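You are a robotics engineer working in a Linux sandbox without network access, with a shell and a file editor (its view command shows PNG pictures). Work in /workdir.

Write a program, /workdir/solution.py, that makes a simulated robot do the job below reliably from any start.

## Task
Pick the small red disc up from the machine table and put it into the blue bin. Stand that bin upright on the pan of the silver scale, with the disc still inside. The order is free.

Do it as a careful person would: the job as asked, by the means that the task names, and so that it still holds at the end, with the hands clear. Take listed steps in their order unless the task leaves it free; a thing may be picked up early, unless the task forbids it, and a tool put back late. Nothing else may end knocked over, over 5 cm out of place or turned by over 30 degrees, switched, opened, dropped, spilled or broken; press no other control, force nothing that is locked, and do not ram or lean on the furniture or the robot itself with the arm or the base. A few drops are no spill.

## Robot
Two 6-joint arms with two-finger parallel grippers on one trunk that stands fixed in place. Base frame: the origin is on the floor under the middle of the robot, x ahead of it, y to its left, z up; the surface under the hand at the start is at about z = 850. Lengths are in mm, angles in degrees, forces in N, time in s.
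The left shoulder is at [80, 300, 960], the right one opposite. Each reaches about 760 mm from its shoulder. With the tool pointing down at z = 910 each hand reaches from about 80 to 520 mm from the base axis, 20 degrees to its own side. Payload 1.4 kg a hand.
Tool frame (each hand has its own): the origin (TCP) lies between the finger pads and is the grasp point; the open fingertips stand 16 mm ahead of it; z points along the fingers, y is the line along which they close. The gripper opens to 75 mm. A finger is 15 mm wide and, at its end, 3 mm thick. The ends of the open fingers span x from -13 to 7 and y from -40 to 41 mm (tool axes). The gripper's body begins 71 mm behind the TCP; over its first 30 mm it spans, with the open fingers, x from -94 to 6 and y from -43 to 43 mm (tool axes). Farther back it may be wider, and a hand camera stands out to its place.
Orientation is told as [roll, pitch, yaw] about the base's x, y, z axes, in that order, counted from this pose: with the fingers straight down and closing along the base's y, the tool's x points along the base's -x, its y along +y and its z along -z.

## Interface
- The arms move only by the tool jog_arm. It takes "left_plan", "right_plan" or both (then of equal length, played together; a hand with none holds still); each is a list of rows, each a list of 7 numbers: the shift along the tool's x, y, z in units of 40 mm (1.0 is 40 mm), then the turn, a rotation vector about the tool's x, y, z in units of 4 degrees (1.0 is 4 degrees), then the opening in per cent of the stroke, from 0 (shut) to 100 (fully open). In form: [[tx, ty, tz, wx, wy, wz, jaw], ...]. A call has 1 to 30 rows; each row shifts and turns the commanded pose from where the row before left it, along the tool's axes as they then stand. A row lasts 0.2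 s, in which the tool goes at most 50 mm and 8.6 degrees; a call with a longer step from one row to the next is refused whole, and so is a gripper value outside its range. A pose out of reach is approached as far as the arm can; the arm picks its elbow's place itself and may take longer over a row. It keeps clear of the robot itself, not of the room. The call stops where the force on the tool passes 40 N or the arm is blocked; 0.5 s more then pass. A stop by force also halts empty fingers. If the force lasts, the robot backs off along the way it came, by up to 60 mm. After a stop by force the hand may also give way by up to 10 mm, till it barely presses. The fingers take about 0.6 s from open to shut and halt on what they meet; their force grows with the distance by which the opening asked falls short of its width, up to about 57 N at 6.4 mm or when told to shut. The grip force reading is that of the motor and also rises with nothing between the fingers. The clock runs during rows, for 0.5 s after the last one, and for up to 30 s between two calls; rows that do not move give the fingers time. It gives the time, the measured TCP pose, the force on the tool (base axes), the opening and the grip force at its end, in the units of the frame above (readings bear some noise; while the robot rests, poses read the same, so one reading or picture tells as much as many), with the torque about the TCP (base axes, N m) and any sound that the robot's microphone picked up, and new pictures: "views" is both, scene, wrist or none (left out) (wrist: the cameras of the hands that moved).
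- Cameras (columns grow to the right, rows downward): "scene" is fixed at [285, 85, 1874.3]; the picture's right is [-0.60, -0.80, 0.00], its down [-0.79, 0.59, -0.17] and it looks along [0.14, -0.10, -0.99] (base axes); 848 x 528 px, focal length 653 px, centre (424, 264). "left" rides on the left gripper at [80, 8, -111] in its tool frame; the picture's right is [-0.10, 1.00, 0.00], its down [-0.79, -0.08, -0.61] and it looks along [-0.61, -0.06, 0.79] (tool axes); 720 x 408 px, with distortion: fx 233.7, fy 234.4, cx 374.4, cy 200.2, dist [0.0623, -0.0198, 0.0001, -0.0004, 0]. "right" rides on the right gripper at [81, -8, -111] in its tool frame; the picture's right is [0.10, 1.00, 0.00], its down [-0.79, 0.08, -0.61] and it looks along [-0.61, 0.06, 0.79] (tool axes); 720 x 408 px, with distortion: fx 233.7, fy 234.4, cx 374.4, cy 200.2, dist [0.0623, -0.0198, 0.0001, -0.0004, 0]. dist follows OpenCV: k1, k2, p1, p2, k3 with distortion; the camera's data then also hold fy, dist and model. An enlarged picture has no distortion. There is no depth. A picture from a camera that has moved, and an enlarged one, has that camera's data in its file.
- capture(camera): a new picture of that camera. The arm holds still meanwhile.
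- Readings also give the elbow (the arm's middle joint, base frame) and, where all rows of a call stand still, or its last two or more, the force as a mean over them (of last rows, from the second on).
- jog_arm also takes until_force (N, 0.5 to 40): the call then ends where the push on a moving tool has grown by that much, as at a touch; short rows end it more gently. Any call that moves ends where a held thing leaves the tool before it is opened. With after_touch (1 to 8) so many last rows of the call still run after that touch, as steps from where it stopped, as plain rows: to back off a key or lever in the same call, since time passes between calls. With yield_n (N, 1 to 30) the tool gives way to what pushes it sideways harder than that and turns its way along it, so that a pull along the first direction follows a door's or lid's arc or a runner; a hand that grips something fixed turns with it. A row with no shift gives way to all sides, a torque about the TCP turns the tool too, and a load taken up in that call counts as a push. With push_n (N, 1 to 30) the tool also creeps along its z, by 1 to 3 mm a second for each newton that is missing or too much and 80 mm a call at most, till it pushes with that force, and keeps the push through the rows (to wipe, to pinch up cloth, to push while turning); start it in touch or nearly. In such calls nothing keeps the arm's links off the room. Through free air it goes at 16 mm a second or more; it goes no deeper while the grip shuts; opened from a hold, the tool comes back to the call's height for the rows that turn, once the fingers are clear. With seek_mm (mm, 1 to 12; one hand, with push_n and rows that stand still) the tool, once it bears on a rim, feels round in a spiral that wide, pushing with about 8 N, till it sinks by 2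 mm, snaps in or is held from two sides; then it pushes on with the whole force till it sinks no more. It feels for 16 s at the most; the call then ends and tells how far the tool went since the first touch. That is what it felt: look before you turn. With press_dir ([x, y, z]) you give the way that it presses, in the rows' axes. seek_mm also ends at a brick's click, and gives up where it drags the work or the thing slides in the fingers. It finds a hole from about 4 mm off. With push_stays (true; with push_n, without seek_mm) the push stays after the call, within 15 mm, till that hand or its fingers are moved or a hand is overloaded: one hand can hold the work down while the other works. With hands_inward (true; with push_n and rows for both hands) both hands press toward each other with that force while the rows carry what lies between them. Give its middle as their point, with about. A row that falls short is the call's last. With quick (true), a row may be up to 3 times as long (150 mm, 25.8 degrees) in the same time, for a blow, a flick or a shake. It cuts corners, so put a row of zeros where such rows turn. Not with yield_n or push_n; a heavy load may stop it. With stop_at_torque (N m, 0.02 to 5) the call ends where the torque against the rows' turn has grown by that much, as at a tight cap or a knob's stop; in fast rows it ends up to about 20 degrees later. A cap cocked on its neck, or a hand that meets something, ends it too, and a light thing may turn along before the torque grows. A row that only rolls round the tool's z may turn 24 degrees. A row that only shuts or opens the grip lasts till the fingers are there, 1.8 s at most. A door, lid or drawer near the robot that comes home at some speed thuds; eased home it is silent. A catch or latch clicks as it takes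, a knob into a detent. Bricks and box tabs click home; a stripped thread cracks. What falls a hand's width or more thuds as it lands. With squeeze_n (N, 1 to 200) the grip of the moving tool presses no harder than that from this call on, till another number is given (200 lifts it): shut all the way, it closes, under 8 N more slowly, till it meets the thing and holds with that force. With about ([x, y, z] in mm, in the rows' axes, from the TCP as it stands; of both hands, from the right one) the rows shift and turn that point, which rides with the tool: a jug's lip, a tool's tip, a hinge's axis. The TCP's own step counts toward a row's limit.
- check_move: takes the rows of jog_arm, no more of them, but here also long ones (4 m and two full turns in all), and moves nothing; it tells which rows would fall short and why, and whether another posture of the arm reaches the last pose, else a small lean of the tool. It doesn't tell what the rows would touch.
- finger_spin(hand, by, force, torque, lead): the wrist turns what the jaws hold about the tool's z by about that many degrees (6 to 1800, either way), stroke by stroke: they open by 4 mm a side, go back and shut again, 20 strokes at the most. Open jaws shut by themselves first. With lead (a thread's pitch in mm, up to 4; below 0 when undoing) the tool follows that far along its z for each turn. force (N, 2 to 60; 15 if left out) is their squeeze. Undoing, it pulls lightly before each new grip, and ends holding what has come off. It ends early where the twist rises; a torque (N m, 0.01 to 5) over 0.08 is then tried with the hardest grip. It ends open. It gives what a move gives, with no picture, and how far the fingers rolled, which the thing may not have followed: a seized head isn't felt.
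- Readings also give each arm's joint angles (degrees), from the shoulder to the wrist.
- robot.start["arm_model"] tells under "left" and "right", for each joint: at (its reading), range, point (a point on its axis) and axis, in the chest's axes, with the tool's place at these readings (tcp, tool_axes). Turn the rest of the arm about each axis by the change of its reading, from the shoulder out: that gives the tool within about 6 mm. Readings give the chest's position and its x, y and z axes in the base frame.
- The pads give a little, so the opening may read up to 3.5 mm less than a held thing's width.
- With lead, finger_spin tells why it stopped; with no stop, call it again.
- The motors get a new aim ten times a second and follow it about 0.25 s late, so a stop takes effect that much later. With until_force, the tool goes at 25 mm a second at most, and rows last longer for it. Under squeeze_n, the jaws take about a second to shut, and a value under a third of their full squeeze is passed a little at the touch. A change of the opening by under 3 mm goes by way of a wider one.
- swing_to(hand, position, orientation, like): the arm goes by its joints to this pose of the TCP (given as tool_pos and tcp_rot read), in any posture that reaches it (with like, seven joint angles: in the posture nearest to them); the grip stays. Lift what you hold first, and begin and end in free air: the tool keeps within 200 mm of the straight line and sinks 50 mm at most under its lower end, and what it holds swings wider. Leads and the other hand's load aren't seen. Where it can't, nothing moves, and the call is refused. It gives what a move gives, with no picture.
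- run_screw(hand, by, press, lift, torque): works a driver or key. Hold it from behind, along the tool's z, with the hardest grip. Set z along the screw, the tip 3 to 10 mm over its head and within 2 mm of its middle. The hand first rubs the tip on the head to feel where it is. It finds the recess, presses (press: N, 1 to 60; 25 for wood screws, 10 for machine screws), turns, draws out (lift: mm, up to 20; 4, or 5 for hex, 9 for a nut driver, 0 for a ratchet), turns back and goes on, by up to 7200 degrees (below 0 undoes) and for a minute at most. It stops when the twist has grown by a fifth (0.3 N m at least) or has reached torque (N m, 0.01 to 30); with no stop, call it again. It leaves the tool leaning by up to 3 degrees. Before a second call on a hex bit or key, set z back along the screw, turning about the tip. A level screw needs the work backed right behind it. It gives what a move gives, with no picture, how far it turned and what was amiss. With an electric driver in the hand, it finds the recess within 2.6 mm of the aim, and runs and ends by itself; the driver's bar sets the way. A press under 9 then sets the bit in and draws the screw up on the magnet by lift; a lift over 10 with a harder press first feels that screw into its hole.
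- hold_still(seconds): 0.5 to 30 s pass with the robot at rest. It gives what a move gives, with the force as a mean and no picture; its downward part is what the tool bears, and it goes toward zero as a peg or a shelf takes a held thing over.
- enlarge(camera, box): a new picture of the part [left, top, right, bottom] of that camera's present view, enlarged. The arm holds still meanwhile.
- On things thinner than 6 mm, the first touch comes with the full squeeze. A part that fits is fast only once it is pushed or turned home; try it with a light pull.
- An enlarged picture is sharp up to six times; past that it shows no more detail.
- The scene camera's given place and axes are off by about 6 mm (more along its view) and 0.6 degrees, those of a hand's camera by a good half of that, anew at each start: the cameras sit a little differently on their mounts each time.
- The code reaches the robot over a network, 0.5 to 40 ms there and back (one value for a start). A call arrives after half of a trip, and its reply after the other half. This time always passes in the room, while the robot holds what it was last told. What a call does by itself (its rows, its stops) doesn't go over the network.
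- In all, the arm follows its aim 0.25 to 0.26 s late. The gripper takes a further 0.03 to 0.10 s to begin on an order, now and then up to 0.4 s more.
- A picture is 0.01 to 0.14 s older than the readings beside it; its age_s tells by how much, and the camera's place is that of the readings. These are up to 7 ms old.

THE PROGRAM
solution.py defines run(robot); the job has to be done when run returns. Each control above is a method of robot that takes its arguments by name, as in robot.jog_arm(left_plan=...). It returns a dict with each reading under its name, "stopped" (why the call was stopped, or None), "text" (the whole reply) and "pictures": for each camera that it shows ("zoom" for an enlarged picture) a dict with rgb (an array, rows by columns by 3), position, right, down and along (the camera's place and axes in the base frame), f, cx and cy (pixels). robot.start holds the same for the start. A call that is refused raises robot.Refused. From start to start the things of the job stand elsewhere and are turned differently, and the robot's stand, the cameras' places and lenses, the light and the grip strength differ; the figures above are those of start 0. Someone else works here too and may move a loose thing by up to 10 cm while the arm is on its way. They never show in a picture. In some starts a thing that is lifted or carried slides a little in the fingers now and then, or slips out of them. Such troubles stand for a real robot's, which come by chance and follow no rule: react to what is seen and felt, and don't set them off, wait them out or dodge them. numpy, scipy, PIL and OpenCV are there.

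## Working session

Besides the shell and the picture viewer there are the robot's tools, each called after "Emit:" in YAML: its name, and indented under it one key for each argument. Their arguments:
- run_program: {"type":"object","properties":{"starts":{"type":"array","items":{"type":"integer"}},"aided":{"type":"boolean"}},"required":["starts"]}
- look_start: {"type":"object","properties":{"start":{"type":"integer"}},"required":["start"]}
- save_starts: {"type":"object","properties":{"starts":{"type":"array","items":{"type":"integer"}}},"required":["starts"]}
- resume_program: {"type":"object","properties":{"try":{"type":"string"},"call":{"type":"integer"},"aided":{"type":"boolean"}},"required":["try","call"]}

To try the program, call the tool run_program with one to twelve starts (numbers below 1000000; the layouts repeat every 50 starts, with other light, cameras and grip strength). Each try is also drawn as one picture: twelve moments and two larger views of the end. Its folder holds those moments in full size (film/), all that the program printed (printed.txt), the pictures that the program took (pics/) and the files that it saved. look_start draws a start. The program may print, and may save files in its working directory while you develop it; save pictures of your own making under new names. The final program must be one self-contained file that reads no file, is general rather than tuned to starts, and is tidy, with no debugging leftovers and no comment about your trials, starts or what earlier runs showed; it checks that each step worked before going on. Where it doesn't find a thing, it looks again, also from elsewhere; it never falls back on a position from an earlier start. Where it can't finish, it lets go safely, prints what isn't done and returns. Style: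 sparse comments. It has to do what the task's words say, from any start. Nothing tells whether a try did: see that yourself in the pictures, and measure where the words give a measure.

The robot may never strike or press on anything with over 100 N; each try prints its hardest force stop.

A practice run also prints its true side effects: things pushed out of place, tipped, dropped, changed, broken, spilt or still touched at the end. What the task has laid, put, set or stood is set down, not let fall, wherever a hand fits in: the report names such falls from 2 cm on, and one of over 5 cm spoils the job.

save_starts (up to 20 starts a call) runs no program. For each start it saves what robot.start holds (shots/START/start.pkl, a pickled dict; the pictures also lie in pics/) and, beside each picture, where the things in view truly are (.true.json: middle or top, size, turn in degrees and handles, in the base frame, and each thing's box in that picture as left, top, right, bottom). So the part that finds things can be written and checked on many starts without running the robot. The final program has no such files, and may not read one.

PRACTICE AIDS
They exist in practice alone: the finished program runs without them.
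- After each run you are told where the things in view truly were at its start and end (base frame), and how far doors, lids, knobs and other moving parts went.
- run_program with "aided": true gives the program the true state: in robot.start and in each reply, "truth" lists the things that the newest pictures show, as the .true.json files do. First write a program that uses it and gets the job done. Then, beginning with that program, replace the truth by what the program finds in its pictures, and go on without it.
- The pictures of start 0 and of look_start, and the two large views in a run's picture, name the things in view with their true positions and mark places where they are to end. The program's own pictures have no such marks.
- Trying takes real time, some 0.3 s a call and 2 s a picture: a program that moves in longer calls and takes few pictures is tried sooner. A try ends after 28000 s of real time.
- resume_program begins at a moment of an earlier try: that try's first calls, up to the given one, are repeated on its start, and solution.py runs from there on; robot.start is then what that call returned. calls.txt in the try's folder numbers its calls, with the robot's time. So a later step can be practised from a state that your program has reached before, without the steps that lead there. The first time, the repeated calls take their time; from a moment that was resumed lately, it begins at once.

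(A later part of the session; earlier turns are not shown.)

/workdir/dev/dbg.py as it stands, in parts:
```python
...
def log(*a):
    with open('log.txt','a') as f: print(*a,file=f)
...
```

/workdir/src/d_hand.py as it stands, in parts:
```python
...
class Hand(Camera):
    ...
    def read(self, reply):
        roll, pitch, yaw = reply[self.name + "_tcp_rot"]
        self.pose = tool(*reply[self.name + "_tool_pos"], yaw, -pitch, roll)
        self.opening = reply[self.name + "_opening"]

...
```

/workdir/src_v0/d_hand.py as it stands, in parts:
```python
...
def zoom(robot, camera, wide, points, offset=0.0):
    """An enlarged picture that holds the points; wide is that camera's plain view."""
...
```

Emit:
run_program:
  starts: [0,1,2,3,4,6,7,8,9,10,11,12]
  aided: true

```text
start 0: the program ran to its end; ended at 131 s after 86 calls; force stops 0; side effects: none; picture: runs/020_start0/film.png
truly, at the start (base frame, mm): red disc middle [510.0, 232.0, 852.0], turned 101.0 degrees; blue bin middle [514.0, -27.0, 889.0], turned 23.0 degrees; parts scale pan top [508.0, -235.0, 868.0], turned -90.0 degrees; black disc middle [450.0, 245.0, 852.0], turned -90.0 degrees; parts scale tare button middle [404.0, -290.0, 869.0], slid to -0.0 (shut 0.0, open 2.0); parts scale middle [490.0, -235.0, 859.0], turned -90.0 degrees; top machine drawer middle [429.0, -645.0, 692.0], slid to 0.0 (shut 0.0, open 360.0); first cupboard door middle [309.0, 331.0, 470.0], turned to 0.0 degrees (shut 0.0, open 110.0)
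truly, at the end (base frame, mm): red disc middle [525.0, -249.0, 873.0], turned 109.0 degrees; blue bin middle [513.0, -231.0, 907.0], turned 1.0 degrees; parts scale pan top [508.0, -235.0, 868.0], turned -90.0 degrees; parts scale tare button middle [404.0, -290.0, 869.0], slid to -0.0 (shut 0.0, open 2.0); black disc middle [450.0, 245.0, 852.0], turned -90.0 degrees; parts scale middle [490.0, -235.0, 859.0], turned -90.0 degrees; top machine drawer middle [429.0, -645.0, 692.0], slid to 0.0 (shut 0.0, open 360.0)
truly, parts that move: parts scale tare button slides from 0 (shut) to 2 (open) mm: -0 at the start, -0 to -0 on the way, -0 at the end; top machine drawer slides from 0 (shut) to 360 (open) mm: 0 at the start, 0 to 0 on the way, 0 at the end; first cupboard door turns from 0 (shut) to 110 (open) degrees: 0 at the start, 0 to 0 on the way, 0 at the end; bin drawer slides from 0 (shut) to 170 (open) mm: 0 at the start, 0 to 0 on the way, 0 at the end
Done: the bin stands on the pan of the scale with the disc inside.

start 1: the program ran to its end; ended at 179 s after 119 calls; force stops 0; side effects: none; picture: runs/020_start1/film.png
truly, at the start (base frame, mm): red disc middle [488.0, 175.0, 852.0], turned 3.0 degrees; blue bin middle [514.0, 30.0, 889.0], turned 51.0 degrees; parts scale pan top [590.0, -160.0, 868.0], turned -90.0 degrees; parts scale tare button middle [486.0, -215.0, 869.0], slid to -0.0 (shut 0.0, open 2.0); black disc middle [532.0, 320.0, 852.0], turned -90.0 degrees; parts scale middle [572.0, -160.0, 859.0], turned -90.0 degrees; first cupboard door middle [309.0, 281.0, 470.0], turned to 0.0 degrees (shut 0.0, open 110.0)
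truly, at the end (base frame, mm): red disc middle [599.0, -170.0, 873.0], turned -15.0 degrees; blue bin middle [589.0, -162.0, 907.0], turned 90.0 degrees; parts scale pan top [590.0, -160.0, 868.0], turned -90.0 degrees; black disc middle [532.0, 320.0, 852.0], turned -90.0 degrees; parts scale tare button middle [486.0, -215.0, 869.0], slid to -0.0 (shut 0.0, open 2.0); top machine drawer middle [429.0, -695.0, 692.0], slid to 0.0 (shut 0.0, open 360.0); parts scale middle [572.0, -160.0, 859.0], turned -90.0 degrees
truly, parts that move: parts scale tare button slides from 0 (shut) to 2 (open) mm: -0 at the start, -0 to -0 on the way, -0 at the end; first cupboard door turns from 0 (shut) to 110 (open) degrees: 0 at the start, 0 to 0 on the way, 0 at the end; bin drawer slides from 0 (shut) to 170 (open) mm: 0 at the start, 0 to 0 on the way, 0 at the end; top machine drawer slides from 0 (shut) to 360 (open) mm: 0 at the start, 0 to 0 on the way, 0 at the end
Looking again: the disc is no longer where it was.
Done: the bin stands on the pan of the scale with the disc inside.

start 2: the program ran to its end; ended at 112 s after 78 calls; force stops 0; side effects: none; picture: runs/020_start2/film.png
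truly, at the start (base frame, mm): red disc middle [474.0, 226.0, 852.0], turned -108.0 degrees; blue bin middle [495.0, 102.0, 889.0], turned -101.0 degrees; parts scale pan top [508.0, -161.0, 868.0], turned -90.0 degrees; black disc middle [450.0, 319.0, 852.0], turned -90.0 degrees; parts scale tare button middle [404.0, -216.0, 869.0], slid to -0.0 (shut 0.0, open 2.0); parts scale middle [490.0, -161.0, 859.0], turned -90.0 degrees; second cupboard door middle [309.0, -191.0, 470.0], turned to 0.0 degrees (shut 0.0, open 110.0); first cupboard door middle [309.0, 181.0, 470.0], turned to 0.0 degrees (shut 0.0, open 110.0)
truly, at the end (base frame, mm): red disc middle [504.0, -172.0, 873.0], turned -99.0 degrees; blue bin middle [511.0, -159.0, 907.0], turned -90.0 degrees; parts scale pan top [508.0, -161.0, 868.0], turned -90.0 degrees; black disc middle [450.0, 319.0, 852.0], turned -90.0 degrees; parts scale tare button middle [404.0, -216.0, 869.0], slid to -0.0 (shut 0.0, open 2.0); parts scale middle [490.0, -161.0, 859.0], turned -90.0 degrees
truly, parts that move: parts scale tare button slides from 0 (shut) to 2 (open) mm: -0 at the start, -0 to -0 on the way, -0 at the end; second cupboard door turns from 0 (shut) to 110 (open) degrees: 0 at the start, 0 to 0 on the way, 0 at the end; first cupboard door turns from 0 (shut) to 110 (open) degrees: 0 at the start, 0 to 0 on the way, 0 at the end; bin drawer slides from 0 (shut) to 170 (open) mm: 0 at the start, 0 to 0 on the way, 0 at the end
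Done: the bin stands on the pan of the scale with the disc inside.

start 3: the program ran to its end; ended at 105 s after 75 calls; force stops 0; side effects: none; picture: runs/020_start3/film.png
truly, at the start (base frame, mm): red disc middle [632.0, 150.0, 852.0], turned -90.0 degrees; blue bin middle [534.0, 4.0, 889.0], turned -1.0 degrees; parts scale pan top [650.0, -210.0, 868.0], turned -90.0 degrees; parts scale tare button middle [546.0, -265.0, 869.0], slid to -0.0 (shut 0.0, open 2.0); black disc middle [592.0, 270.0, 852.0], turned -90.0 degrees; parts scale middle [632.0, -210.0, 859.0], turned -90.0 degrees; first cupboard door middle [309.0, 231.0, 470.0], turned to 0.0 degrees (shut 0.0, open 110.0)
truly, at the end (base frame, mm): red disc middle [644.0, -222.0, 873.0], turned -148.0 degrees; blue bin middle [658.0, -212.0, 907.0], turned -73.0 degrees; parts scale pan top [650.0, -210.0, 868.0], turned -90.0 degrees; parts scale tare button middle [546.0, -265.0, 869.0], slid to -0.0 (shut 0.0, open 2.0); black disc middle [592.0, 270.0, 852.0], turned -90.0 degrees; parts scale middle [632.0, -210.0, 859.0], turned -90.0 degrees
truly, parts that move: parts scale tare button slides from 0 (shut) to 2 (open) mm: -0 at the start, -0 to -0 on the way, -0 at the end; first cupboard door turns from 0 (shut) to 110 (open) degrees: 0 at the start, 0 to 0 on the way, 0 at the end; bin drawer slides from 0 (shut) to 170 (open) mm: 0 at the start, 0 to 0 on the way, 0 at the end
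Done: the bin stands on the pan of the scale with the disc inside.

start 4: the program ran to its end; ended at 133 s after 87 calls; force stops 0; side effects: none; picture: runs/020_start4/film.png
truly, at the start (base frame, mm): red disc middle [383.0, 121.0, 852.0], turned 56.0 degrees; blue bin middle [500.0, -38.0, 889.0], turned 177.0 degrees; parts scale pan top [508.0, -262.0, 868.0], turned -90.0 degrees; parts scale tare button middle [404.0, -317.0, 869.0], slid to -0.0 (shut 0.0, open 2.0); black disc middle [450.0, 218.0, 852.0], turned -90.0 degrees; parts scale middle [490.0, -262.0, 859.0], turned -90.0 degrees; first cupboard door middle [309.0, 231.0, 470.0], turned to 0.0 degrees (shut 0.0, open 110.0); second cupboard door middle [309.0, -141.0, 470.0], turned to 0.0 degrees (shut 0.0, open 110.0)
truly, at the end (base frame, mm): red disc middle [516.0, -256.0, 873.0], turned 73.0 degrees; blue bin middle [507.0, -265.0, 907.0], turned 180.0 degrees; parts scale pan top [508.0, -262.0, 868.0], turned -90.0 degrees; parts scale tare button middle [404.0, -317.0, 869.0], slid to -0.0 (shut 0.0, open 2.0); parts scale middle [490.0, -262.0, 859.0], turned -90.0 degrees; black disc middle [450.0, 218.0, 852.0], turned -90.0 degrees
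truly, parts that move: parts scale tare button slides from 0 (shut) to 2 (open) mm: -0 at the start, -0 to -0 on the way, -0 at the end; first cupboard door turns from 0 (shut) to 110 (open) degrees: 0 at the start, 0 to 0 on the way, 0 at the end; second cupboard door turns from 0 (shut) to 110 (open) degrees: 0 at the start, 0 to 0 on the way, 0 at the end; bin drawer slides from 0 (shut) to 170 (open) mm: 0 at the start, 0 to 0 on the way, 0 at the end
Looking again: the disc is no longer where it was.
Done: the bin stands on the pan of the scale with the disc inside.

start 6: the program ran to its end; ended at 144 s after 63 calls; force stops 0; side effects: bin tipped; picture: runs/020_start6/film.png
truly, at the start (base frame, mm): red disc middle [504.0, -38.0, 852.0], turned -8.0 degrees; blue bin middle [435.0, -170.0, 889.0], turned -11.0 degrees; parts scale pan top [508.0, -349.0, 868.0], turned -90.0 degrees; black disc middle [450.0, 131.0, 852.0], turned -90.0 degrees; parts scale middle [490.0, -349.0, 859.0], turned -90.0 degrees; first cupboard door middle [309.0, 231.0, 470.0], turned to 0.0 degrees (shut 0.0, open 110.0); second cupboard door middle [309.0, -141.0, 470.0], turned to 0.0 degrees (shut 0.0, open 110.0)
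truly, at the end (base frame, mm): red disc middle [507.0, -41.0, 852.0], turned -8.0 degrees; blue bin middle [380.0, -138.0, 901.0], turned 38.0 degrees; parts scale pan top [508.0, -349.0, 868.0], turned -90.0 degrees; parts scale tare button middle [404.0, -404.0, 869.0], slid to -0.0 (shut 0.0, open 2.0); parts scale middle [490.0, -349.0, 859.0], turned -90.0 degrees; black disc middle [450.0, 131.0, 852.0], turned -90.0 degrees
truly, parts that move: first cupboard door turns from 0 (shut) to 110 (open) degrees: 0 at the start, 0 to 0 on the way, 0 at the end; second cupboard door turns from 0 (shut) to 110 (open) degrees: 0 at the start, 0 to 0 on the way, 0 at the end; parts scale tare button slides from 0 (shut) to 2 (open) mm: -0 at the start, -0 to -0 on the way, -0 at the end; bin drawer slides from 0 (shut) to 170 (open) mm: 0 at the start, 0 to 0 on the way, 0 at the end; suction pen button slides from 0 (shut) to 3 (open) mm: -0 at the start, -0 to -0 on the way, -0 at the end
Looking again: the bin is no longer where it was.
Looking again: the bin is no longer where it was.
Looking again: the bin is no longer where it was.
Looking again: the right hand can't bring the disc into the bin.
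Not done, as the bin is nowhere to be seen. When last seen: the disc is not in the bin; the bin is not in the middle of the pan.

start 7: the program ran to its end; ended at 117 s after 81 calls; force stops 0; side effects: none; picture: runs/020_start7/film.png
truly, at the start (base frame, mm): red disc middle [582.0, 238.0, 852.0], turned 82.0 degrees; blue bin middle [510.0, 73.0, 889.0], turned -103.0 degrees; parts scale pan top [657.0, -160.0, 868.0], turned -90.0 degrees; parts scale tare button middle [553.0, -215.0, 869.0], slid to -0.0 (shut 0.0, open 2.0); black disc middle [599.0, 320.0, 852.0], turned -90.0 degrees; parts scale middle [639.0, -160.0, 859.0], turned -90.0 degrees; first cupboard door middle [359.0, 281.0, 470.0], turned to 0.0 degrees (shut 0.0, open 110.0); top machine drawer middle [479.0, -695.0, 692.0], slid to 0.0 (shut 0.0, open 360.0)
truly, at the end (base frame, mm): red disc middle [656.0, -167.0, 873.0], turned 1.0 degrees; blue bin middle [666.0, -159.0, 907.0], turned -90.0 degrees; parts scale pan top [657.0, -160.0, 868.0], turned -90.0 degrees; black disc middle [599.0, 320.0, 852.0], turned -90.0 degrees; parts scale tare button middle [553.0, -215.0, 869.0], slid to -0.0 (shut 0.0, open 2.0); top machine drawer middle [479.0, -695.0, 692.0], slid to 0.0 (shut 0.0, open 360.0)
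truly, parts that move: parts scale tare button slides from 0 (shut) to 2 (open) mm: -0 at the start, -0 to -0 on the way, -0 at the end; first cupboard door turns from 0 (shut) to 110 (open) degrees: 0 at the start, 0 to 0 on the way, 0 at the end; top machine drawer slides from 0 (shut) to 360 (open) mm: 0 at the start, 0 to 0 on the way, 0 at the end; bin drawer slides from 0 (shut) to 170 (open) mm: 0 at the start, 0 to 0 on the way, 0 at the end
Done: the bin stands on the pan of the scale with the disc inside.

start 8: the program ran to its end; ended at 146 s after 95 calls; force stops 0; side effects: none; picture: runs/020_start8/film.png
truly, at the start (base frame, mm): red disc middle [367.0, 10.0, 852.0], turned -8.0 degrees; blue bin middle [527.0, -38.0, 889.0], turned 148.0 degrees; parts scale pan top [508.0, -304.0, 868.0], turned -90.0 degrees; black disc middle [450.0, 176.0, 852.0], turned -90.0 degrees; parts scale middle [490.0, -304.0, 859.0], turned -90.0 degrees; first cupboard door middle [309.0, 231.0, 470.0], turned to 0.0 degrees (shut 0.0, open 110.0); second cupboard door middle [309.0, -141.0, 470.0], turned to 0.0 degrees (shut 0.0, open 110.0)
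truly, at the end (base frame, mm): red disc middle [535.0, -302.0, 873.0], turned -71.0 degrees; blue bin middle [510.0, -305.0, 907.0], turned 164.0 degrees; parts scale pan top [508.0, -304.0, 868.0], turned -90.0 degrees; parts scale tare button middle [404.0, -359.0, 869.0], slid to -0.0 (shut 0.0, open 2.0); parts scale middle [490.0, -304.0, 859.0], turned -90.0 degrees; black disc middle [450.0, 176.0, 852.0], turned -90.0 degrees
truly, parts that move: first cupboard door turns from 0 (shut) to 110 (open) degrees: 0 at the start, 0 to 0 on the way, 0 at the end; second cupboard door turns from 0 (shut) to 110 (open) degrees: 0 at the start, 0 to 0 on the way, 0 at the end; parts scale tare button slides from 0 (shut) to 2 (open) mm: -0 at the start, -0 to -0 on the way, -0 at the end; bin drawer slides from 0 (shut) to 170 (open) mm: 0 at the start, 0 to 0 on the way, 0 at the end
Looking again: the disc is no longer where it was.
Done: the bin stands on the pan of the scale with the disc inside.

start 9: the program ran to its end; ended at 123 s after 80 calls; force stops 0; side effects: none; picture: runs/020_start9/film.png
truly, at the start (base frame, mm): red disc middle [457.0, 176.0, 852.0], turned 116.0 degrees; blue bin middle [544.0, 35.0, 889.0], turned -152.0 degrees; parts scale pan top [606.0, -210.0, 868.0], turned -90.0 degrees; parts scale tare button middle [502.0, -265.0, 869.0], slid to -0.0 (shut 0.0, open 2.0); black disc middle [548.0, 270.0, 852.0], turned -90.0 degrees; parts scale middle [588.0, -210.0, 859.0], turned -90.0 degrees; first cupboard door middle [309.0, 231.0, 470.0], turned to 0.0 degrees (shut 0.0, open 110.0)
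truly, at the end (base frame, mm): red disc middle [596.0, -191.0, 873.0], turned 128.0 degrees; blue bin middle [609.0, -210.0, 907.0], turned -179.0 degrees; parts scale pan top [606.0, -210.0, 868.0], turned -90.0 degrees; parts scale tare button middle [502.0, -265.0, 869.0], slid to -0.0 (shut 0.0, open 2.0); black disc middle [548.0, 270.0, 852.0], turned -90.0 degrees; parts scale middle [588.0, -210.0, 859.0], turned -90.0 degrees
truly, parts that move: parts scale tare button slides from 0 (shut) to 2 (open) mm: -0 at the start, -0 to -0 on the way, -0 at the end; first cupboard door turns from 0 (shut) to 110 (open) degrees: 0 at the start, 0 to 0 on the way, 0 at the end; bin drawer slides from 0 (shut) to 170 (open) mm: 0 at the start, 0 to 0 on the way, 0 at the end
Done: the bin stands on the pan of the scale with the disc inside.

start 10: the program ran to its end; ended at 173 s after 105 calls; force stops 0; side effects: none; picture: runs/020_start10/film.png
truly, at the start (base frame, mm): red disc middle [462.0, 245.0, 852.0], turned -76.0 degrees; blue bin middle [581.0, 9.0, 889.0], turned 85.0 degrees; parts scale pan top [608.0, -154.0, 868.0], turned -90.0 degrees; parts scale tare button middle [504.0, -209.0, 869.0], slid to -0.0 (shut 0.0, open 2.0); black disc middle [550.0, 326.0, 852.0], turned -90.0 degrees; parts scale middle [590.0, -154.0, 859.0], turned -90.0 degrees; top machine drawer middle [529.0, -545.0, 692.0], slid to 0.0 (shut 0.0, open 360.0); first cupboard door middle [409.0, 431.0, 470.0], turned to 0.0 degrees (shut 0.0, open 110.0)
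truly, at the end (base frame, mm): red disc middle [618.0, -169.0, 873.0], turned -156.0 degrees; blue bin middle [609.0, -156.0, 907.0], turned 90.0 degrees; parts scale pan top [608.0, -154.0, 868.0], turned -90.0 degrees; black disc middle [550.0, 326.0, 852.0], turned -90.0 degrees; parts scale tare button middle [504.0, -209.0, 869.0], slid to -0.0 (shut 0.0, open 2.0); top machine drawer middle [529.0, -545.0, 692.0], slid to 0.0 (shut 0.0, open 360.0)
truly, parts that move: parts scale tare button slides from 0 (shut) to 2 (open) mm: -0 at the start, -0 to -0 on the way, -0 at the end; top machine drawer slides from 0 (shut) to 360 (open) mm: 0 at the start, 0 to 0 on the way, 0 at the end; first cupboard door turns from 0 (shut) to 110 (open) degrees: 0 at the start, 0 to 0 on the way, 0 at the end; bin drawer slides from 0 (shut) to 170 (open) mm: 0 at the start, 0 to 0 on the way, 0 at the end; second cupboard door turns from 0 (shut) to 110 (open) degrees: 0 at the start, 0 to 0 on the way, 0 at the end
Done: the bin stands on the pan of the scale with the disc inside.

start 11: the program ran to its end; ended at 119 s after 73 calls; force stops 0; side effects: none; picture: runs/020_start11/film.png
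truly, at the start (base frame, mm): red disc middle [395.0, 180.0, 852.0], turned -117.0 degrees; blue bin middle [462.0, 34.0, 889.0], turned 97.0 degrees; parts scale pan top [554.0, -160.0, 868.0], turned -90.0 degrees; parts scale tare button middle [450.0, -215.0, 869.0], slid to -0.0 (shut 0.0, open 2.0); black disc middle [496.0, 320.0, 852.0], turned -90.0 degrees; parts scale middle [536.0, -160.0, 859.0], turned -90.0 degrees; first cupboard door middle [309.0, 281.0, 470.0], turned to 0.0 degrees (shut 0.0, open 110.0)
truly, at the end (base frame, mm): red disc middle [561.0, -172.0, 873.0], turned 154.0 degrees; blue bin middle [551.0, -160.0, 907.0], turned 90.0 degrees; parts scale pan top [554.0, -160.0, 868.0], turned -90.0 degrees; black disc middle [496.0, 320.0, 852.0], turned -90.0 degrees; parts scale tare button middle [450.0, -215.0, 869.0], slid to -0.0 (shut 0.0, open 2.0); parts scale middle [536.0, -160.0, 859.0], turned -90.0 degrees; top machine drawer middle [429.0, -695.0, 692.0], slid to 0.0 (shut 0.0, open 360.0)
truly, parts that move: parts scale tare button slides from 0 (shut) to 2 (open) mm: -0 at the start, -0 to -0 on the way, -0 at the end; first cupboard door turns from 0 (shut) to 110 (open) degrees: 0 at the start, 0 to 0 on the way, 0 at the end; bin drawer slides from 0 (shut) to 170 (open) mm: 0 at the start, 0 to 0 on the way, 0 at the end; top machine drawer slides from 0 (shut) to 360 (open) mm: 0 at the start, 0 to 0 on the way, 0 at the end
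Done: the bin stands on the pan of the scale with the disc inside.

start 12: the program ran to its end; ended at 143 s after 100 calls; force stops 0; side effects: none; picture: runs/020_start12/film.png
truly, at the start (base frame, mm): red disc middle [586.0, 242.0, 852.0], turned 174.0 degrees; blue bin middle [518.0, 22.0, 889.0], turned -145.0 degrees; parts scale pan top [558.0, -211.0, 868.0], turned -90.0 degrees; parts scale tare button middle [454.0, -266.0, 869.0], slid to -0.0 (shut 0.0, open 2.0); black disc middle [500.0, 269.0, 852.0], turned -90.0 degrees; parts scale middle [540.0, -211.0, 859.0], turned -90.0 degrees; first cupboard door middle [359.0, 281.0, 470.0], turned to 0.0 degrees (shut 0.0, open 110.0); top machine drawer middle [479.0, -695.0, 692.0], slid to 0.0 (shut 0.0, open 360.0)
truly, at the end (base frame, mm): red disc middle [569.0, -212.0, 873.0], turned -161.0 degrees; blue bin middle [562.0, -207.0, 907.0], turned -179.0 degrees; parts scale pan top [558.0, -211.0, 868.0], turned -90.0 degrees; parts scale tare button middle [454.0, -266.0, 869.0], slid to -0.0 (shut 0.0, open 2.0); black disc middle [500.0, 269.0, 852.0], turned -90.0 degrees; parts scale middle [540.0, -211.0, 859.0], turned -90.0 degrees; top machine drawer middle [479.0, -695.0, 692.0], slid to 0.0 (shut 0.0, open 360.0)
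truly, parts that move: parts scale tare button slides from 0 (shut) to 2 (open) mm: -0 at the start, -0 to -0 on the way, -0 at the end; first cupboard door turns from 0 (shut) to 110 (open) degrees: 0 at the start, 0 to 0 on the way, 0 at the end; top machine drawer slides from 0 (shut) to 360 (open) mm: 0 at the start, 0 to 0 on the way, 0 at the end; bin drawer slides from 0 (shut) to 170 (open) mm: 0 at the start, 0 to 0 on the way, 0 at the end
Looking again: the disc is no longer where it was.
Done: the bin stands on the pan of the scale with the disc inside.
```

View /workdir/runs/020_start6/film.png

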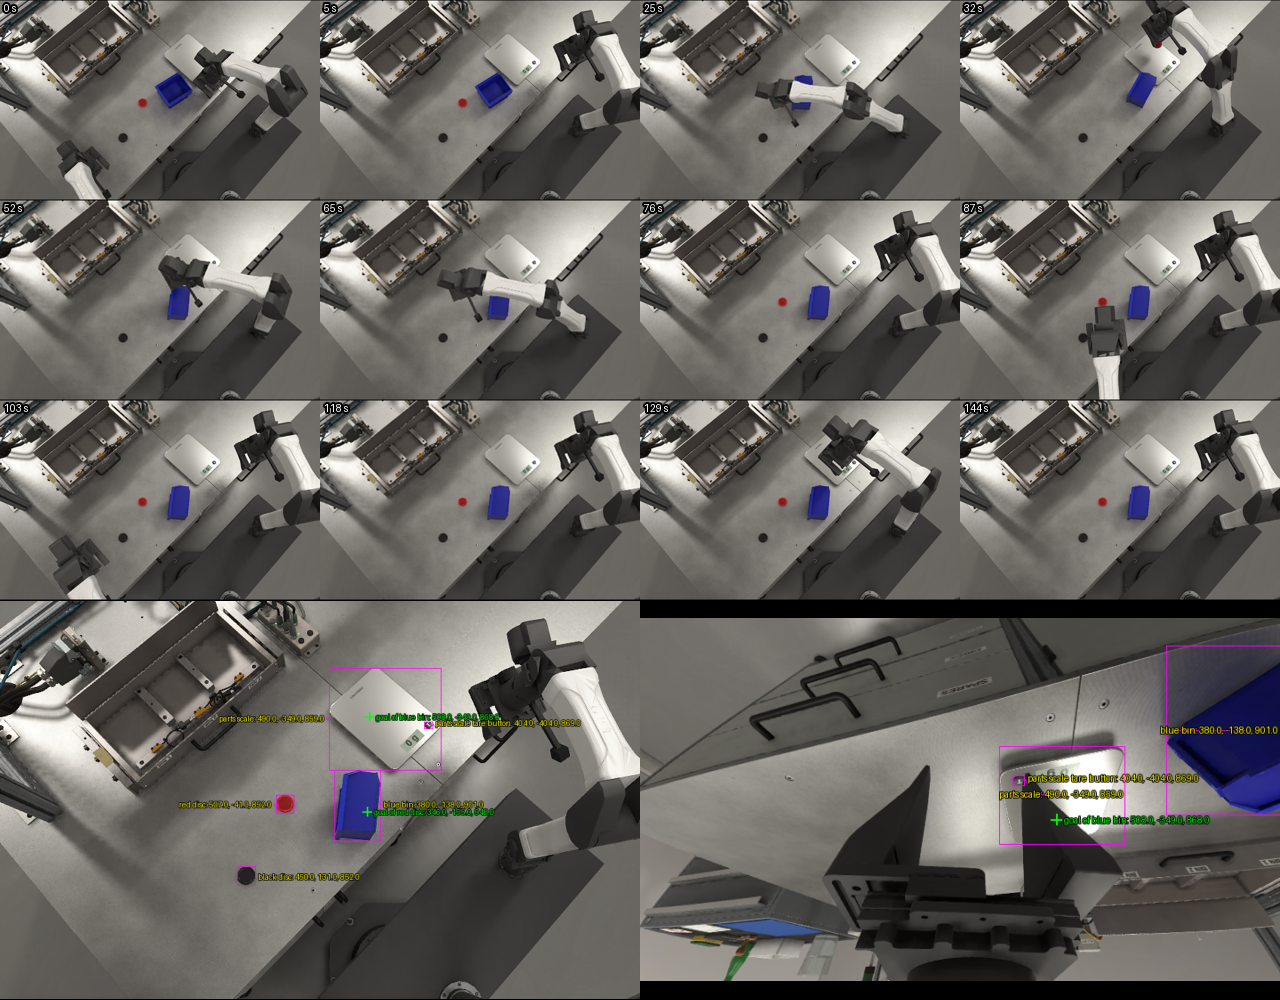

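```bash
cd /workdir; python dev/brief.py 020; cut -c1-200 runs/020_start6/log.txt | head -70
```

```text
020_start0 | disc left 2.9 o27/6 m(-0 -0 z0) o31/5 bin right 0.7 o24/5 | off 6 bin>=0.46 disc>=0.97 search>=0.94 F16 lens2
020_start1 | bin left 0.9 o1/3 disc left 1.4 o5/3 R:the disc moved(bin 0 disc 65) disc left 2.5 o4/2 m(2 3 z0) o3/3 bin right 0.1 o4/3 | off 2 bin>=0.67 disc>=0.98 search>=0.97 F16 lens2
020_start10 | bin left 1.8 o20/3 disc left 1.1 o16/3 m(2 0 z1) o10/3 bin right 0.2 o16/5 | off 7 bin>=0.38 disc>=0.98 search>=0.70 F14 lens2
020_start11 | disc left 0.5 o12/4 m(-1 -1 z0) o13/2 bin right 0.0 o17/6 | off 0 bin>=0.55 disc>=0.97 search>=0.82 F12 lens2
020_start12 | disc left 2.0 o11/2 R:the disc moved(bin 0 disc 76) disc left 2.3 o8/2 m(4 2 z-0) m(-3 -1 z-1) o10/2 bin right 1.1 o10/4 | off 4 bin>=0.72 disc>=0.97 search>=0.97 F14 lens2
020_start2 | disc left 1.9 o15/2 m(-1 1 z0) o14/2 bin right 0.4 o8/3 | off 4 bin>=0.67 disc>=0.98 search>=0.96 F14 lens2
020_start3 | disc left 4.7 o7/1 m(2 -0 z0) o10/1 bin right 1.2 o10/3 | off 8 bin>=0.49 disc>=0.99 search>=0.97 F15 lens2
020_start4 | disc right 0.9 o10/1 R:the disc moved(bin 0 disc 87) disc left 1.0 o13/3 m(4 0 z0) o11/2 bin right 0.1 o8/2 | off 3 bin>=0.58 disc>=0.88 search>=0.95 F16 lens2
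020_start6 | disc right 1.2 o25/3 m(1 3 z-0) R:with disc the bin moved R:with disc the bin moved R:with disc the bin moved R:the right hand can't bring the disc into the | off 193 bin>=0.17 disc>=0.96 search>=0.14 F14 lens1
020_start7 | disc left 1.1 o7/3 m(2 -0 z-0) o6/2 bin right 0.7 o20/2 | off 9 bin>=0.63 disc>=0.95 search>=0.96 F14 lens2
020_start8 | disc left 1.0 o20/2 R:the disc moved(bin 0 disc 69) disc right 2.2 o8/4 m(1 -2 z-0) o16/3 bin right 0.3 o15/4 H28/12 | off 2 bin>=0.56 disc>=0.98 search>=0.97 F16 lens2
020_start9 | disc left 1.8 o6/3 m(1 -1 z1) o11/5 bin right 1.5 o15/6 H10/8 | off 6 bin>=0.68 disc>=0.97 search>=0.90 F14 lens2
   left t 2.6 10 cmd [ 270.0  440.0 1000.0   20.0   10.0    0.0] err [ 2.5  0.3 -1.2  0.1 -0.4  0.2] m33 F [5.9, 2.9, 2.5] op 74.7 0.1  
   right t 5.4 10 cmd [ 270.0 -440.0 1000.0  -20.0   10.0   -0.0] err [-2.4  1.1 -3.2 -0.0 -1.1 -0.1] m33 F [0.5, -0.2, -1.8] op 75.1 0.1  
scale [('0.59', array([ 501.0, -373.5,   -0.6]))]
search scene [ 431.3 -200.1  836.0] [-2.7  3.0] ['-13 0.86', '166 0.43', '-13 0.86', '165 0.43', '81 0.56', '-97 0.42'] 346
   upright 0.72
disc scene [502.2 -62.8 842.3] [-1.0 -0.2 -0.0] 1.00 112
SURVEY bin [ 430.4 -194.1  850.0] -12.1 0.0 disc [500.3 -61.7 850.0] [array([447.8, 108.2])] off pan 192.8
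STEP disc right 1.2 [495.9 -60.1 867.4 -20.0  20.0  -0.0]
   right t 16.4 14 cmd [470.2 -50.7 974.0 -20.3  20.6   0.8] err [ 0.2 -2.1  4.1  0.2 -0.2  0.5] m15 F [-8.4, -5.9, -4.9] op 68.0 0.0  
lens right [-0.6 -3.1 -1.3]
disc right [511.5 -39.7 847.8] [-2.4 -2.0 -0.0] 0.96 105
   offset [11.2 22.0 -2.2] [-2.4 -2.0 -0.0]
   right t 18.6 7 cmd [493.7 -31.8 898.2 -19.4  22.7  -1.7] err [ 4.4 -1.7 10.1 -0.4  1.8  1.0] m19 F [-0.7, -0.9, 1.3] op 68.0 0.0  
disc right [508.0 -36.5 851.1] [-1.6 -1.9 -0.0] 0.99 95
   right t 20.0 3 cmd [502.8 -34.1 878.3 -19.7  22.3  -0.9] err [-3.4  0.5 19.3  0.2  1.2  0.3] m21 F [0.2, 1.5, 5.7] op 68.0 0.1  
   right t 21.1 3 cmd [505.8 -34.6 861.0 -19.7  22.3  -0.9] err [-0.4  1.0  8.4 -0.1  0.7  0.3] m25 F [0.5, 1.0, 4.1] op 68.0 0.1  
disc right [508.9 -38.2 851.2] [-1.7 -1.7 -0.0] 0.99 90
   right t 22.3 2 cmd [505.8 -34.6 861.0 -19.7  22.3  -0.9] err [-0.4  1.0  8.5 -0.1  0.8  0.3] m25 F [0.6, 0.6, 2.7] op 68.0 0.0  
   right t 23.2 2 cmd [505.8 -34.6 856.0 -19.7  22.3  -0.9] err [-0.4  1.2 13.3 -0.1  0.8  0.4] m26 F [4.0, 3.9, 5.6] op 68.0 0.0  
disc right [508.8 -38.0 851.1] [-1.8 -1.8 -0.0] 0.99 91
   MISS [0.6 2.9] z -0.0 tilt 20
   right t 25.0 4 cmd [505.8 -34.6 856.0 -19.7  22.3  -0.9] err [ 0.2  0.5 13.5  0.1  1.0  0.5] m26 F [3.1, 3.3, 5.5] op 39.1 59.7  
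   right t 26.3 4 cmd [505.8 -34.6 886.0 -19.7  22.3  -0.9] err [0.5 0.8 3.5 0.1 0.6 0.0] m17 F [-10.4, -8.2, -2.7] op 39.1 60.4  
   right t 28.7 9 cmd [ 445.5 -180.8  974.6  -10.9   32.5   -2.3] err [ 3.1  4.0 -1.0 -0.2 -0.1  0.2] m83 F [7.3, 4.9, 3.1] op 39.1 59.8  
bin right [ 446.4 -187.1  858.4] [0.4 0.0] -11.8 0.17 74 2
RETRY with disc the bin is no longer where it was
   right t 31.8 7 cmd [ 501.0 -373.5  973.3   -9.5   15.0   -0.0] err [-1.8 -0.4  1.1 -0.4  0.7 -0.1] m32 F [-8.4, 1.5, -4.3] op 39.1 59.8  
search scene [ 412.3 -212.5  817.0] [19.6  2.1] ['-161 0.20', '19 0.10', '-164 0.17', '18 0.24', '33 0.13', '-160 0.22'] 100
   right t 39.9 7 cmd [ 445.5 -180.8  974.6  -10.9   32.5   -2.3] err [ 0.9  1.8 -4.1  0.2 -0.7 -0.1] m83 F [4.7, 1.5, 1.1] op 39.1 59.6  
bin right [ 398.8 -148.6  863.9] [-1.4  7.6] -26.5 0.17 38 2
RETRY with disc the bin is no longer where it was
   right t 43.0 7 cmd [ 501.0 -373.5  973.3   -9.5   15.0   -0.0] err [-2.4 -0.5  1.2 -0.4  0.4 -0.2] m32 F [-7.6, 2.3, -3.5] op 39.1 59.3  
search scene [ 395.4 -206.1  717.6] [6.7 4.2] ['-146 0.30', '37 0.25', '129 0.19', '-49 0.17', '-144 0.15', '37 0.05'] 118
   right t 52.1 7 cmd [ 445.5 -180.8  974.6  -10.9   32.5   -2.3] err [ 0.3  0.9 -3.4  0.3 -0.8 -0.1] m83 F [6.2, 1.3, 1.4] op 39.1 60.2  
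bin right [ 383.9 -146.9  865.1] [ 0.2 15.5] -29.2 0.51 110 2
RETRY with disc the bin is no longer where it was
   right t 55.5 7 cmd [ 501.0 -373.5  973.3   -9.5   15.0   -0.0] err [-1.0 -0.2  1.8 -0.1  0.4 -0.4] m32 F [-4.1, 1.2, -0.9] op 39.1 60.1  
search scene [ 389.5 -190.7  772.7] [0.3 2.8] ['-143 0.14', '37 0.05', '-144 0.14', '37 0.05', '-143 0.14', '37 0.05'] 56
   right t 64.7 11 cmd [507.1 -38.1 977.1 -22.7  28.4   6.1] err [-1.1 -2.0  3.2  0.2 -0.1  0.4] m15 F [-8.3, -5.9, -4.0] op 39.1 59.9  
   right t 66.7 7 cmd [507.1 -38.1 885.2 -19.4  22.7  -1.7] err [-0.3 -0.1  4.5 -0.0  0.5  0.4] m17 F [-11.8, -7.6, -2.9] op 39.1 59.9  
   right t 68.0 4 cmd [507.1 -38.1 865.2 -19.4  22.7  -1.7] err [ 1.1  0.3  5.6 -0.0  0.5  0.4] m23 F [1.4, 1.0, 0.7] op 39.1 60.1  
   right t 69.0 2 cmd [507.1 -38.1 860.2 -19.4  22.7  -1.7] err [ 1.2  0.0  9.4 -0.1  0.5  0.4] m25 F [8.1, 5.7, 6.6] op 39.1 60.4  
   right t 69.9 2 cmd [507.1 -38.1 855.2 -19.4  22.7  -1.7] err [ 1.2 -0.1 14.1 -0.2  0.6  0.6] m26 F [6.7, 5.2, 6.2] op 39.1 60.0  
   right t 71.9 4 cmd [507.1 -38.1 855.2 -19.4  22.7  -1.7] err [-3.6 -8.0 16.2  0.6 -0.0 -1.6] m26 F [-1.5, -1.1, 0.3] op 67.7 0.0  
RETRY the right hand can't bring the disc into the bin
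   right t 76.3 19 cmd [ 270.0 -440.0 1000.0  -20.0   10.0   -0.0] err [-0.1  0.4 -3.7  0.0  0.2 -0.3] m33 F [-2.2, 2.5, -2.9] op 67.8 0.0  
scale [('0.59', array([ 500.9, -373.8,   -0.3])), ('0.60', array([ 500.8, -373.5,   -0.2]))]
search scene [ 399.6 -160.0  854.4] [1.1 5.2] ['-50 0.20', '127 0.35', '130 0.18', '-53 0.39', '-143 0.16', '37 0.08'] 141
   left t 87.2 12 cmd [ 320.5   81.5 1050.0  -40.0   13.0    0.0] err [2.1 0.0 1.8 0.3 0.3 0.2] m13 F [-1.7, 1.9, -1.5] op 74.7 0.0  
search scene [ 400.2 -161.7  848.7] [1.3 5.5] ['-51 0.22', '127 0.35', '129 0.20', '-53 0.39', '39 0.17', '-142 0.04'] 139
search left [ 376.0 -105.4  880.9] [5.5 2.2] ['130 0.75', '-22 0.64', '130 0.75', '-22 0.64', '-142 0.71', '44 0.74'] 135
   left t 102.7 8 cmd [ 398.7  270.4 1050.0   -5.0   13.0   -0.0] err [-0.9 -0.5  0.3 -0.2  0.4  0.2] m13 F [-3.2, 0.6, -2.7] op 74.7 0.0  
search scene [ 399.7 -160.2  853.1] [1.5 5.3] ['129 0.22', '-53 0.39', '-50 0.20', '127 0.35', '-143 0.16', '37 0.15'] 140
search left [348.9 -81.4 913.1] [2.1 0.9] ['-53 0.45', '128 0.43', '128 0.43', '-53 0.45', '-147 0.43', '33 0.47'] 160
   left t 118.2 8 cmd [ 270.0  440.0 1000.0   20.0   10.0    0.0] err [ 0.2 -1.4 -1.3 -0.1 -0.3  0.2] m33 F [-0.1, -1.0, -0.3] op 74.7 0.0  
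   right t 121.2 12 cmd [ 320.5  -81.5 1050.0   40.0   13.0   -0.0] err [-1.1 -2.1 -1.1 -0.7  0.4 -0.2] m13 F [-3.6, -3.0, -2.1] op 67.8 0.0  
search right [ 400.9 -135.0  845.2] [0.4 0.9] ['133 0.35', '-46 0.36', '-135 0.41', '40 0.49', '-46 0.36', '133 0.35'] 305
   right t 128.5 8 cmd [ 398.7 -270.4 1050.0    5.0   13.0    0.0] err [-0.8 -0.6 -1.1  0.0  0.3 -0.1] m13 F [-4.1, -0.6, -3.3] op 67.8 0.0  
search scene [ 394.2 -204.3  719.3] [8.6 5.6] ['-146 0.30', '37 0.25', '129 0.17', '-53 0.12', '-143 0.15', '37 0.09'] 119
search right [ 385.7 -139.9  854.3] [-3.2  4.6] ['41 0.47', '-138 0.41', '41 0.47', '-138 0.41', '136 0.43', '-52 0.42'] 242
   right t 144.0 8 cmd [ 270.0 -440.0 1000.0  -20.0   10.0   -0.0] err [-0.2 -1.1 -0.2  0.1 -0.2 -0.2] m33 F [3.3, -1.9, 2.4] op 67.8 0.0  
```

```bash
cd /workdir; ls runs/020_start6/pics | head -30; ls runs/020_start6/film; head -24 runs/020_start6/calls.txt | cut -c1-150; cat dev/mp.py
```

```text
000_left.json
000_left.png
000_right.json
000_right.png
000_scene.json
000_scene.png
004_scene.json
004_scene.png
005_zoom.json
005_zoom.png
006_zoom.json
006_zoom.png
009_zoom.json
009_zoom.png
010_zoom.json
010_zoom.png
013_zoom.json
013_zoom.png
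016_zoom.json
016_zoom.png
019_zoom.json
019_zoom.png
024_zoom.json
024_zoom.png
027_scene.json
027_scene.png
028_zoom.json
028_zoom.png
031_zoom.json
031_zoom.png
00_0s.png
01_5s.png
02_25s.png
03_32s.png
04_52s.png
05_65s.png
06_76s.png
07_87s.png
08_103s.png
09_118s.png
10_129s.png
11_144s.png
1 2.6 s jog_arm
2 5.4 s jog_arm
3 5.4 s capture
4 6.9 s enlarge
5 12.3 s enlarge
6 16.4 s jog_arm
7 16.5 s enlarge
8 16.6 s enlarge
9 18.6 s jog_arm
10 18.7 s enlarge
11 20.0 s jog_arm
12 21.1 s jog_arm
13 21.1 s enlarge
14 22.3 s jog_arm
15 23.2 s jog_arm
16 23.3 s enlarge
17 25.0 s jog_arm
18 26.3 s jog_arm
19 28.7 s jog_arm
20 28.8 s enlarge
21 31.8 s jog_arm
22 31.8 s capture
23 31.9 s enlarge
24 39.9 s jog_arm
import sys,cv2,numpy as np,glob
# usage: mp.py out cols width files...
out,cols,w=sys.argv[1],int(sys.argv[2]),int(sys.argv[3])
ims=[]
for f in sys.argv[4:]:
    im=cv2.imread(f); im=cv2.resize(im,(w,int(im.shape[0]*w/im.shape[1])),interpolation=cv2.INTER_AREA)
    cv2.putText(im,f.split('/')[-1][:-4],(4,16),0,0.5,(0,255,255),1); ims.append(im)
h=max(i.shape[0] for i in ims)
ims=[np.vstack([i,np.zeros((h-i.shape[0],w,3),np.uint8)]) for i in ims]
while len(ims)%cols: ims.append(ims[0]*0)
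cv2.imwrite(out,np.vstack([np.hstack(ims[i:i+cols]) for i in range(0,len(ims),cols)]))
```

```bash
cd /workdir; P=runs/020_start6; python dev/mp.py /tmp/a.png 3 600 $P/film/01_5s.png $P/film/02_25s.png $P/film/03_32s.png $P/pics/009_zoom.png $P/pics/010_zoom.png $P/pics/013_zoom.png $P/pics/016_zoom.png $P/pics/019_zoom.png $P/pics/024_zoom.png
```

```text
(no output)
```

View /tmp/a.png

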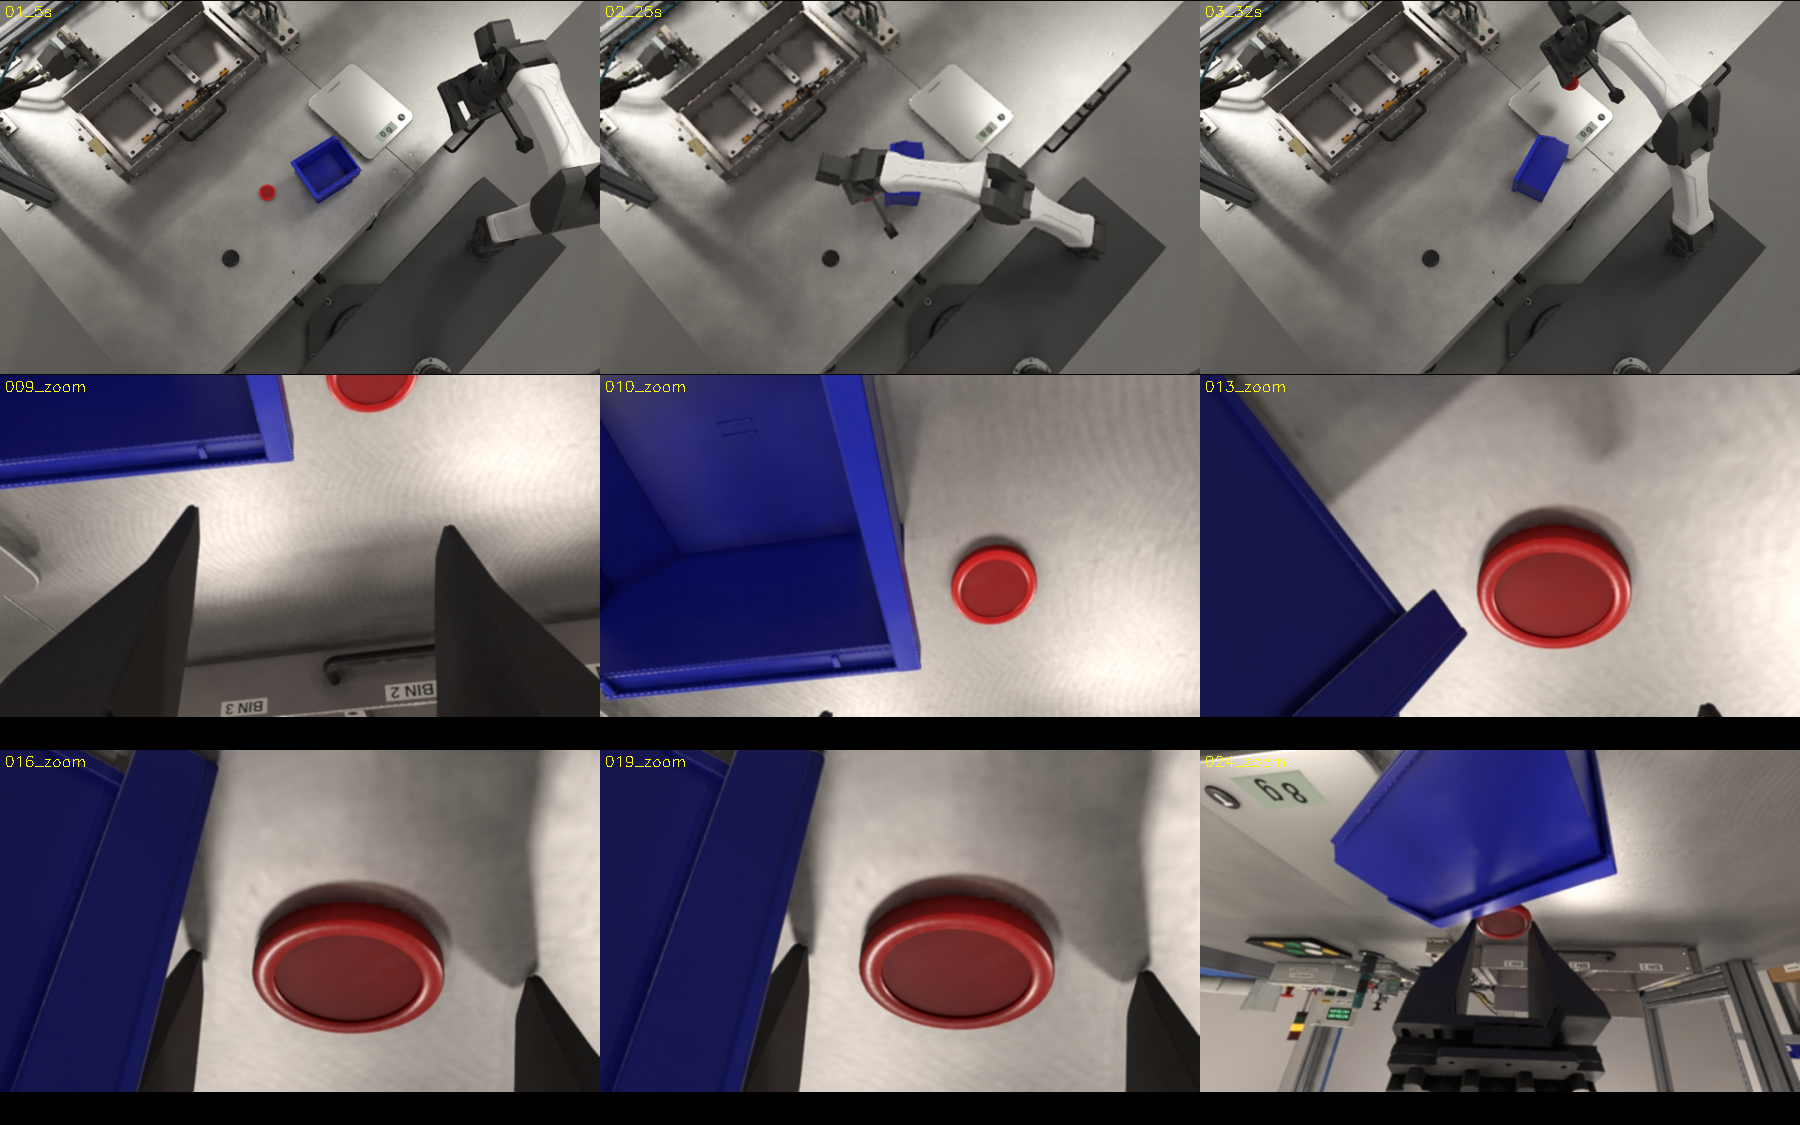

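```bash
cd /workdir; python - <<'EOF'
import glob,re
# at which look was a move noticed?
for f in sorted(glob.glob('runs/0[12]*/log.txt')):
    L=open(f).read().split('\n'); n=0; cur=None
    for l in L:
        if l.startswith('STEP'): cur=l.split()[1]; n=0; picked=False
        elif re.match(r'(disc|bin) (left|right)',l): 
            k=l.split()[0]
            if cur=='disc' and k=='bin' and not picked: picked=True; n=0
            n+=1
        elif l.startswith('RETRY') and 'no longer' in l and 'start6' not in f: print(f[5:16],cur,'look',n,l[6:32],end=' | '); n=0
EOF
python -c "
import cv2;print(cv2.imread('/workdir/runs/020_start6/pics/024_zoom.png').shape)"; ls runs/019_start28/pics | head -20; python -c "
import cv2,glob
for f in sorted(glob.glob('/workdir/runs/019_start28/pics/*zoom.png'))[:4]: print(cv2.imread(f).shape)"
```

```text
010_start23 disc look 2 the disc is no longer wher | 011_start0/ disc look 1 the bin is no longer where | 011_start2/ bin look 3 the bin is no longer where | 017_start17 disc look 2 the disc is no longer wher | 017_start17 bin look 1 the bin is no longer where | 017_start19 disc look 3 with disc the bin is no lo | 017_start27 disc look 2 the disc is no longer wher | 017_start5/ bin look 1 the bin is no longer where | 018_start32 disc look 1 with disc the bin is no lo | 018_start39 disc look 2 the disc is no longer wher | 019_start29 disc look 2 the disc is no longer wher | 019_start30 disc look 3 the disc is no longer wher | 019_start36 disc look 1 the disc is no longer wher | 019_start36 disc look 1 the disc is no longer wher | 019_start36 disc look 3 with disc the bin is no lo | 019_start37 bin look 1 the bin is no longer where | 020_start1/ disc look 2 the disc is no longer wher | 020_start12 disc look 2 the disc is no longer wher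 | 020_start4/ disc look 2 the disc is no longer wher | 020_start8/ disc look 2 the disc is no longer wher | (411, 720, 3)
000_left.json
000_left.png
000_right.json
000_right.png
000_scene.json
000_scene.png
004_scene.json
004_scene.png
007_scene.json
007_scene.png
008_zoom.json
008_zoom.png
009_zoom.json
009_zoom.png
010_zoom.json
010_zoom.png
013_scene.json
013_scene.png
014_zoom.json
014_zoom.png
(411, 720, 3)
(411, 720, 3)
(411, 720, 3)
(528, 848, 3)
```

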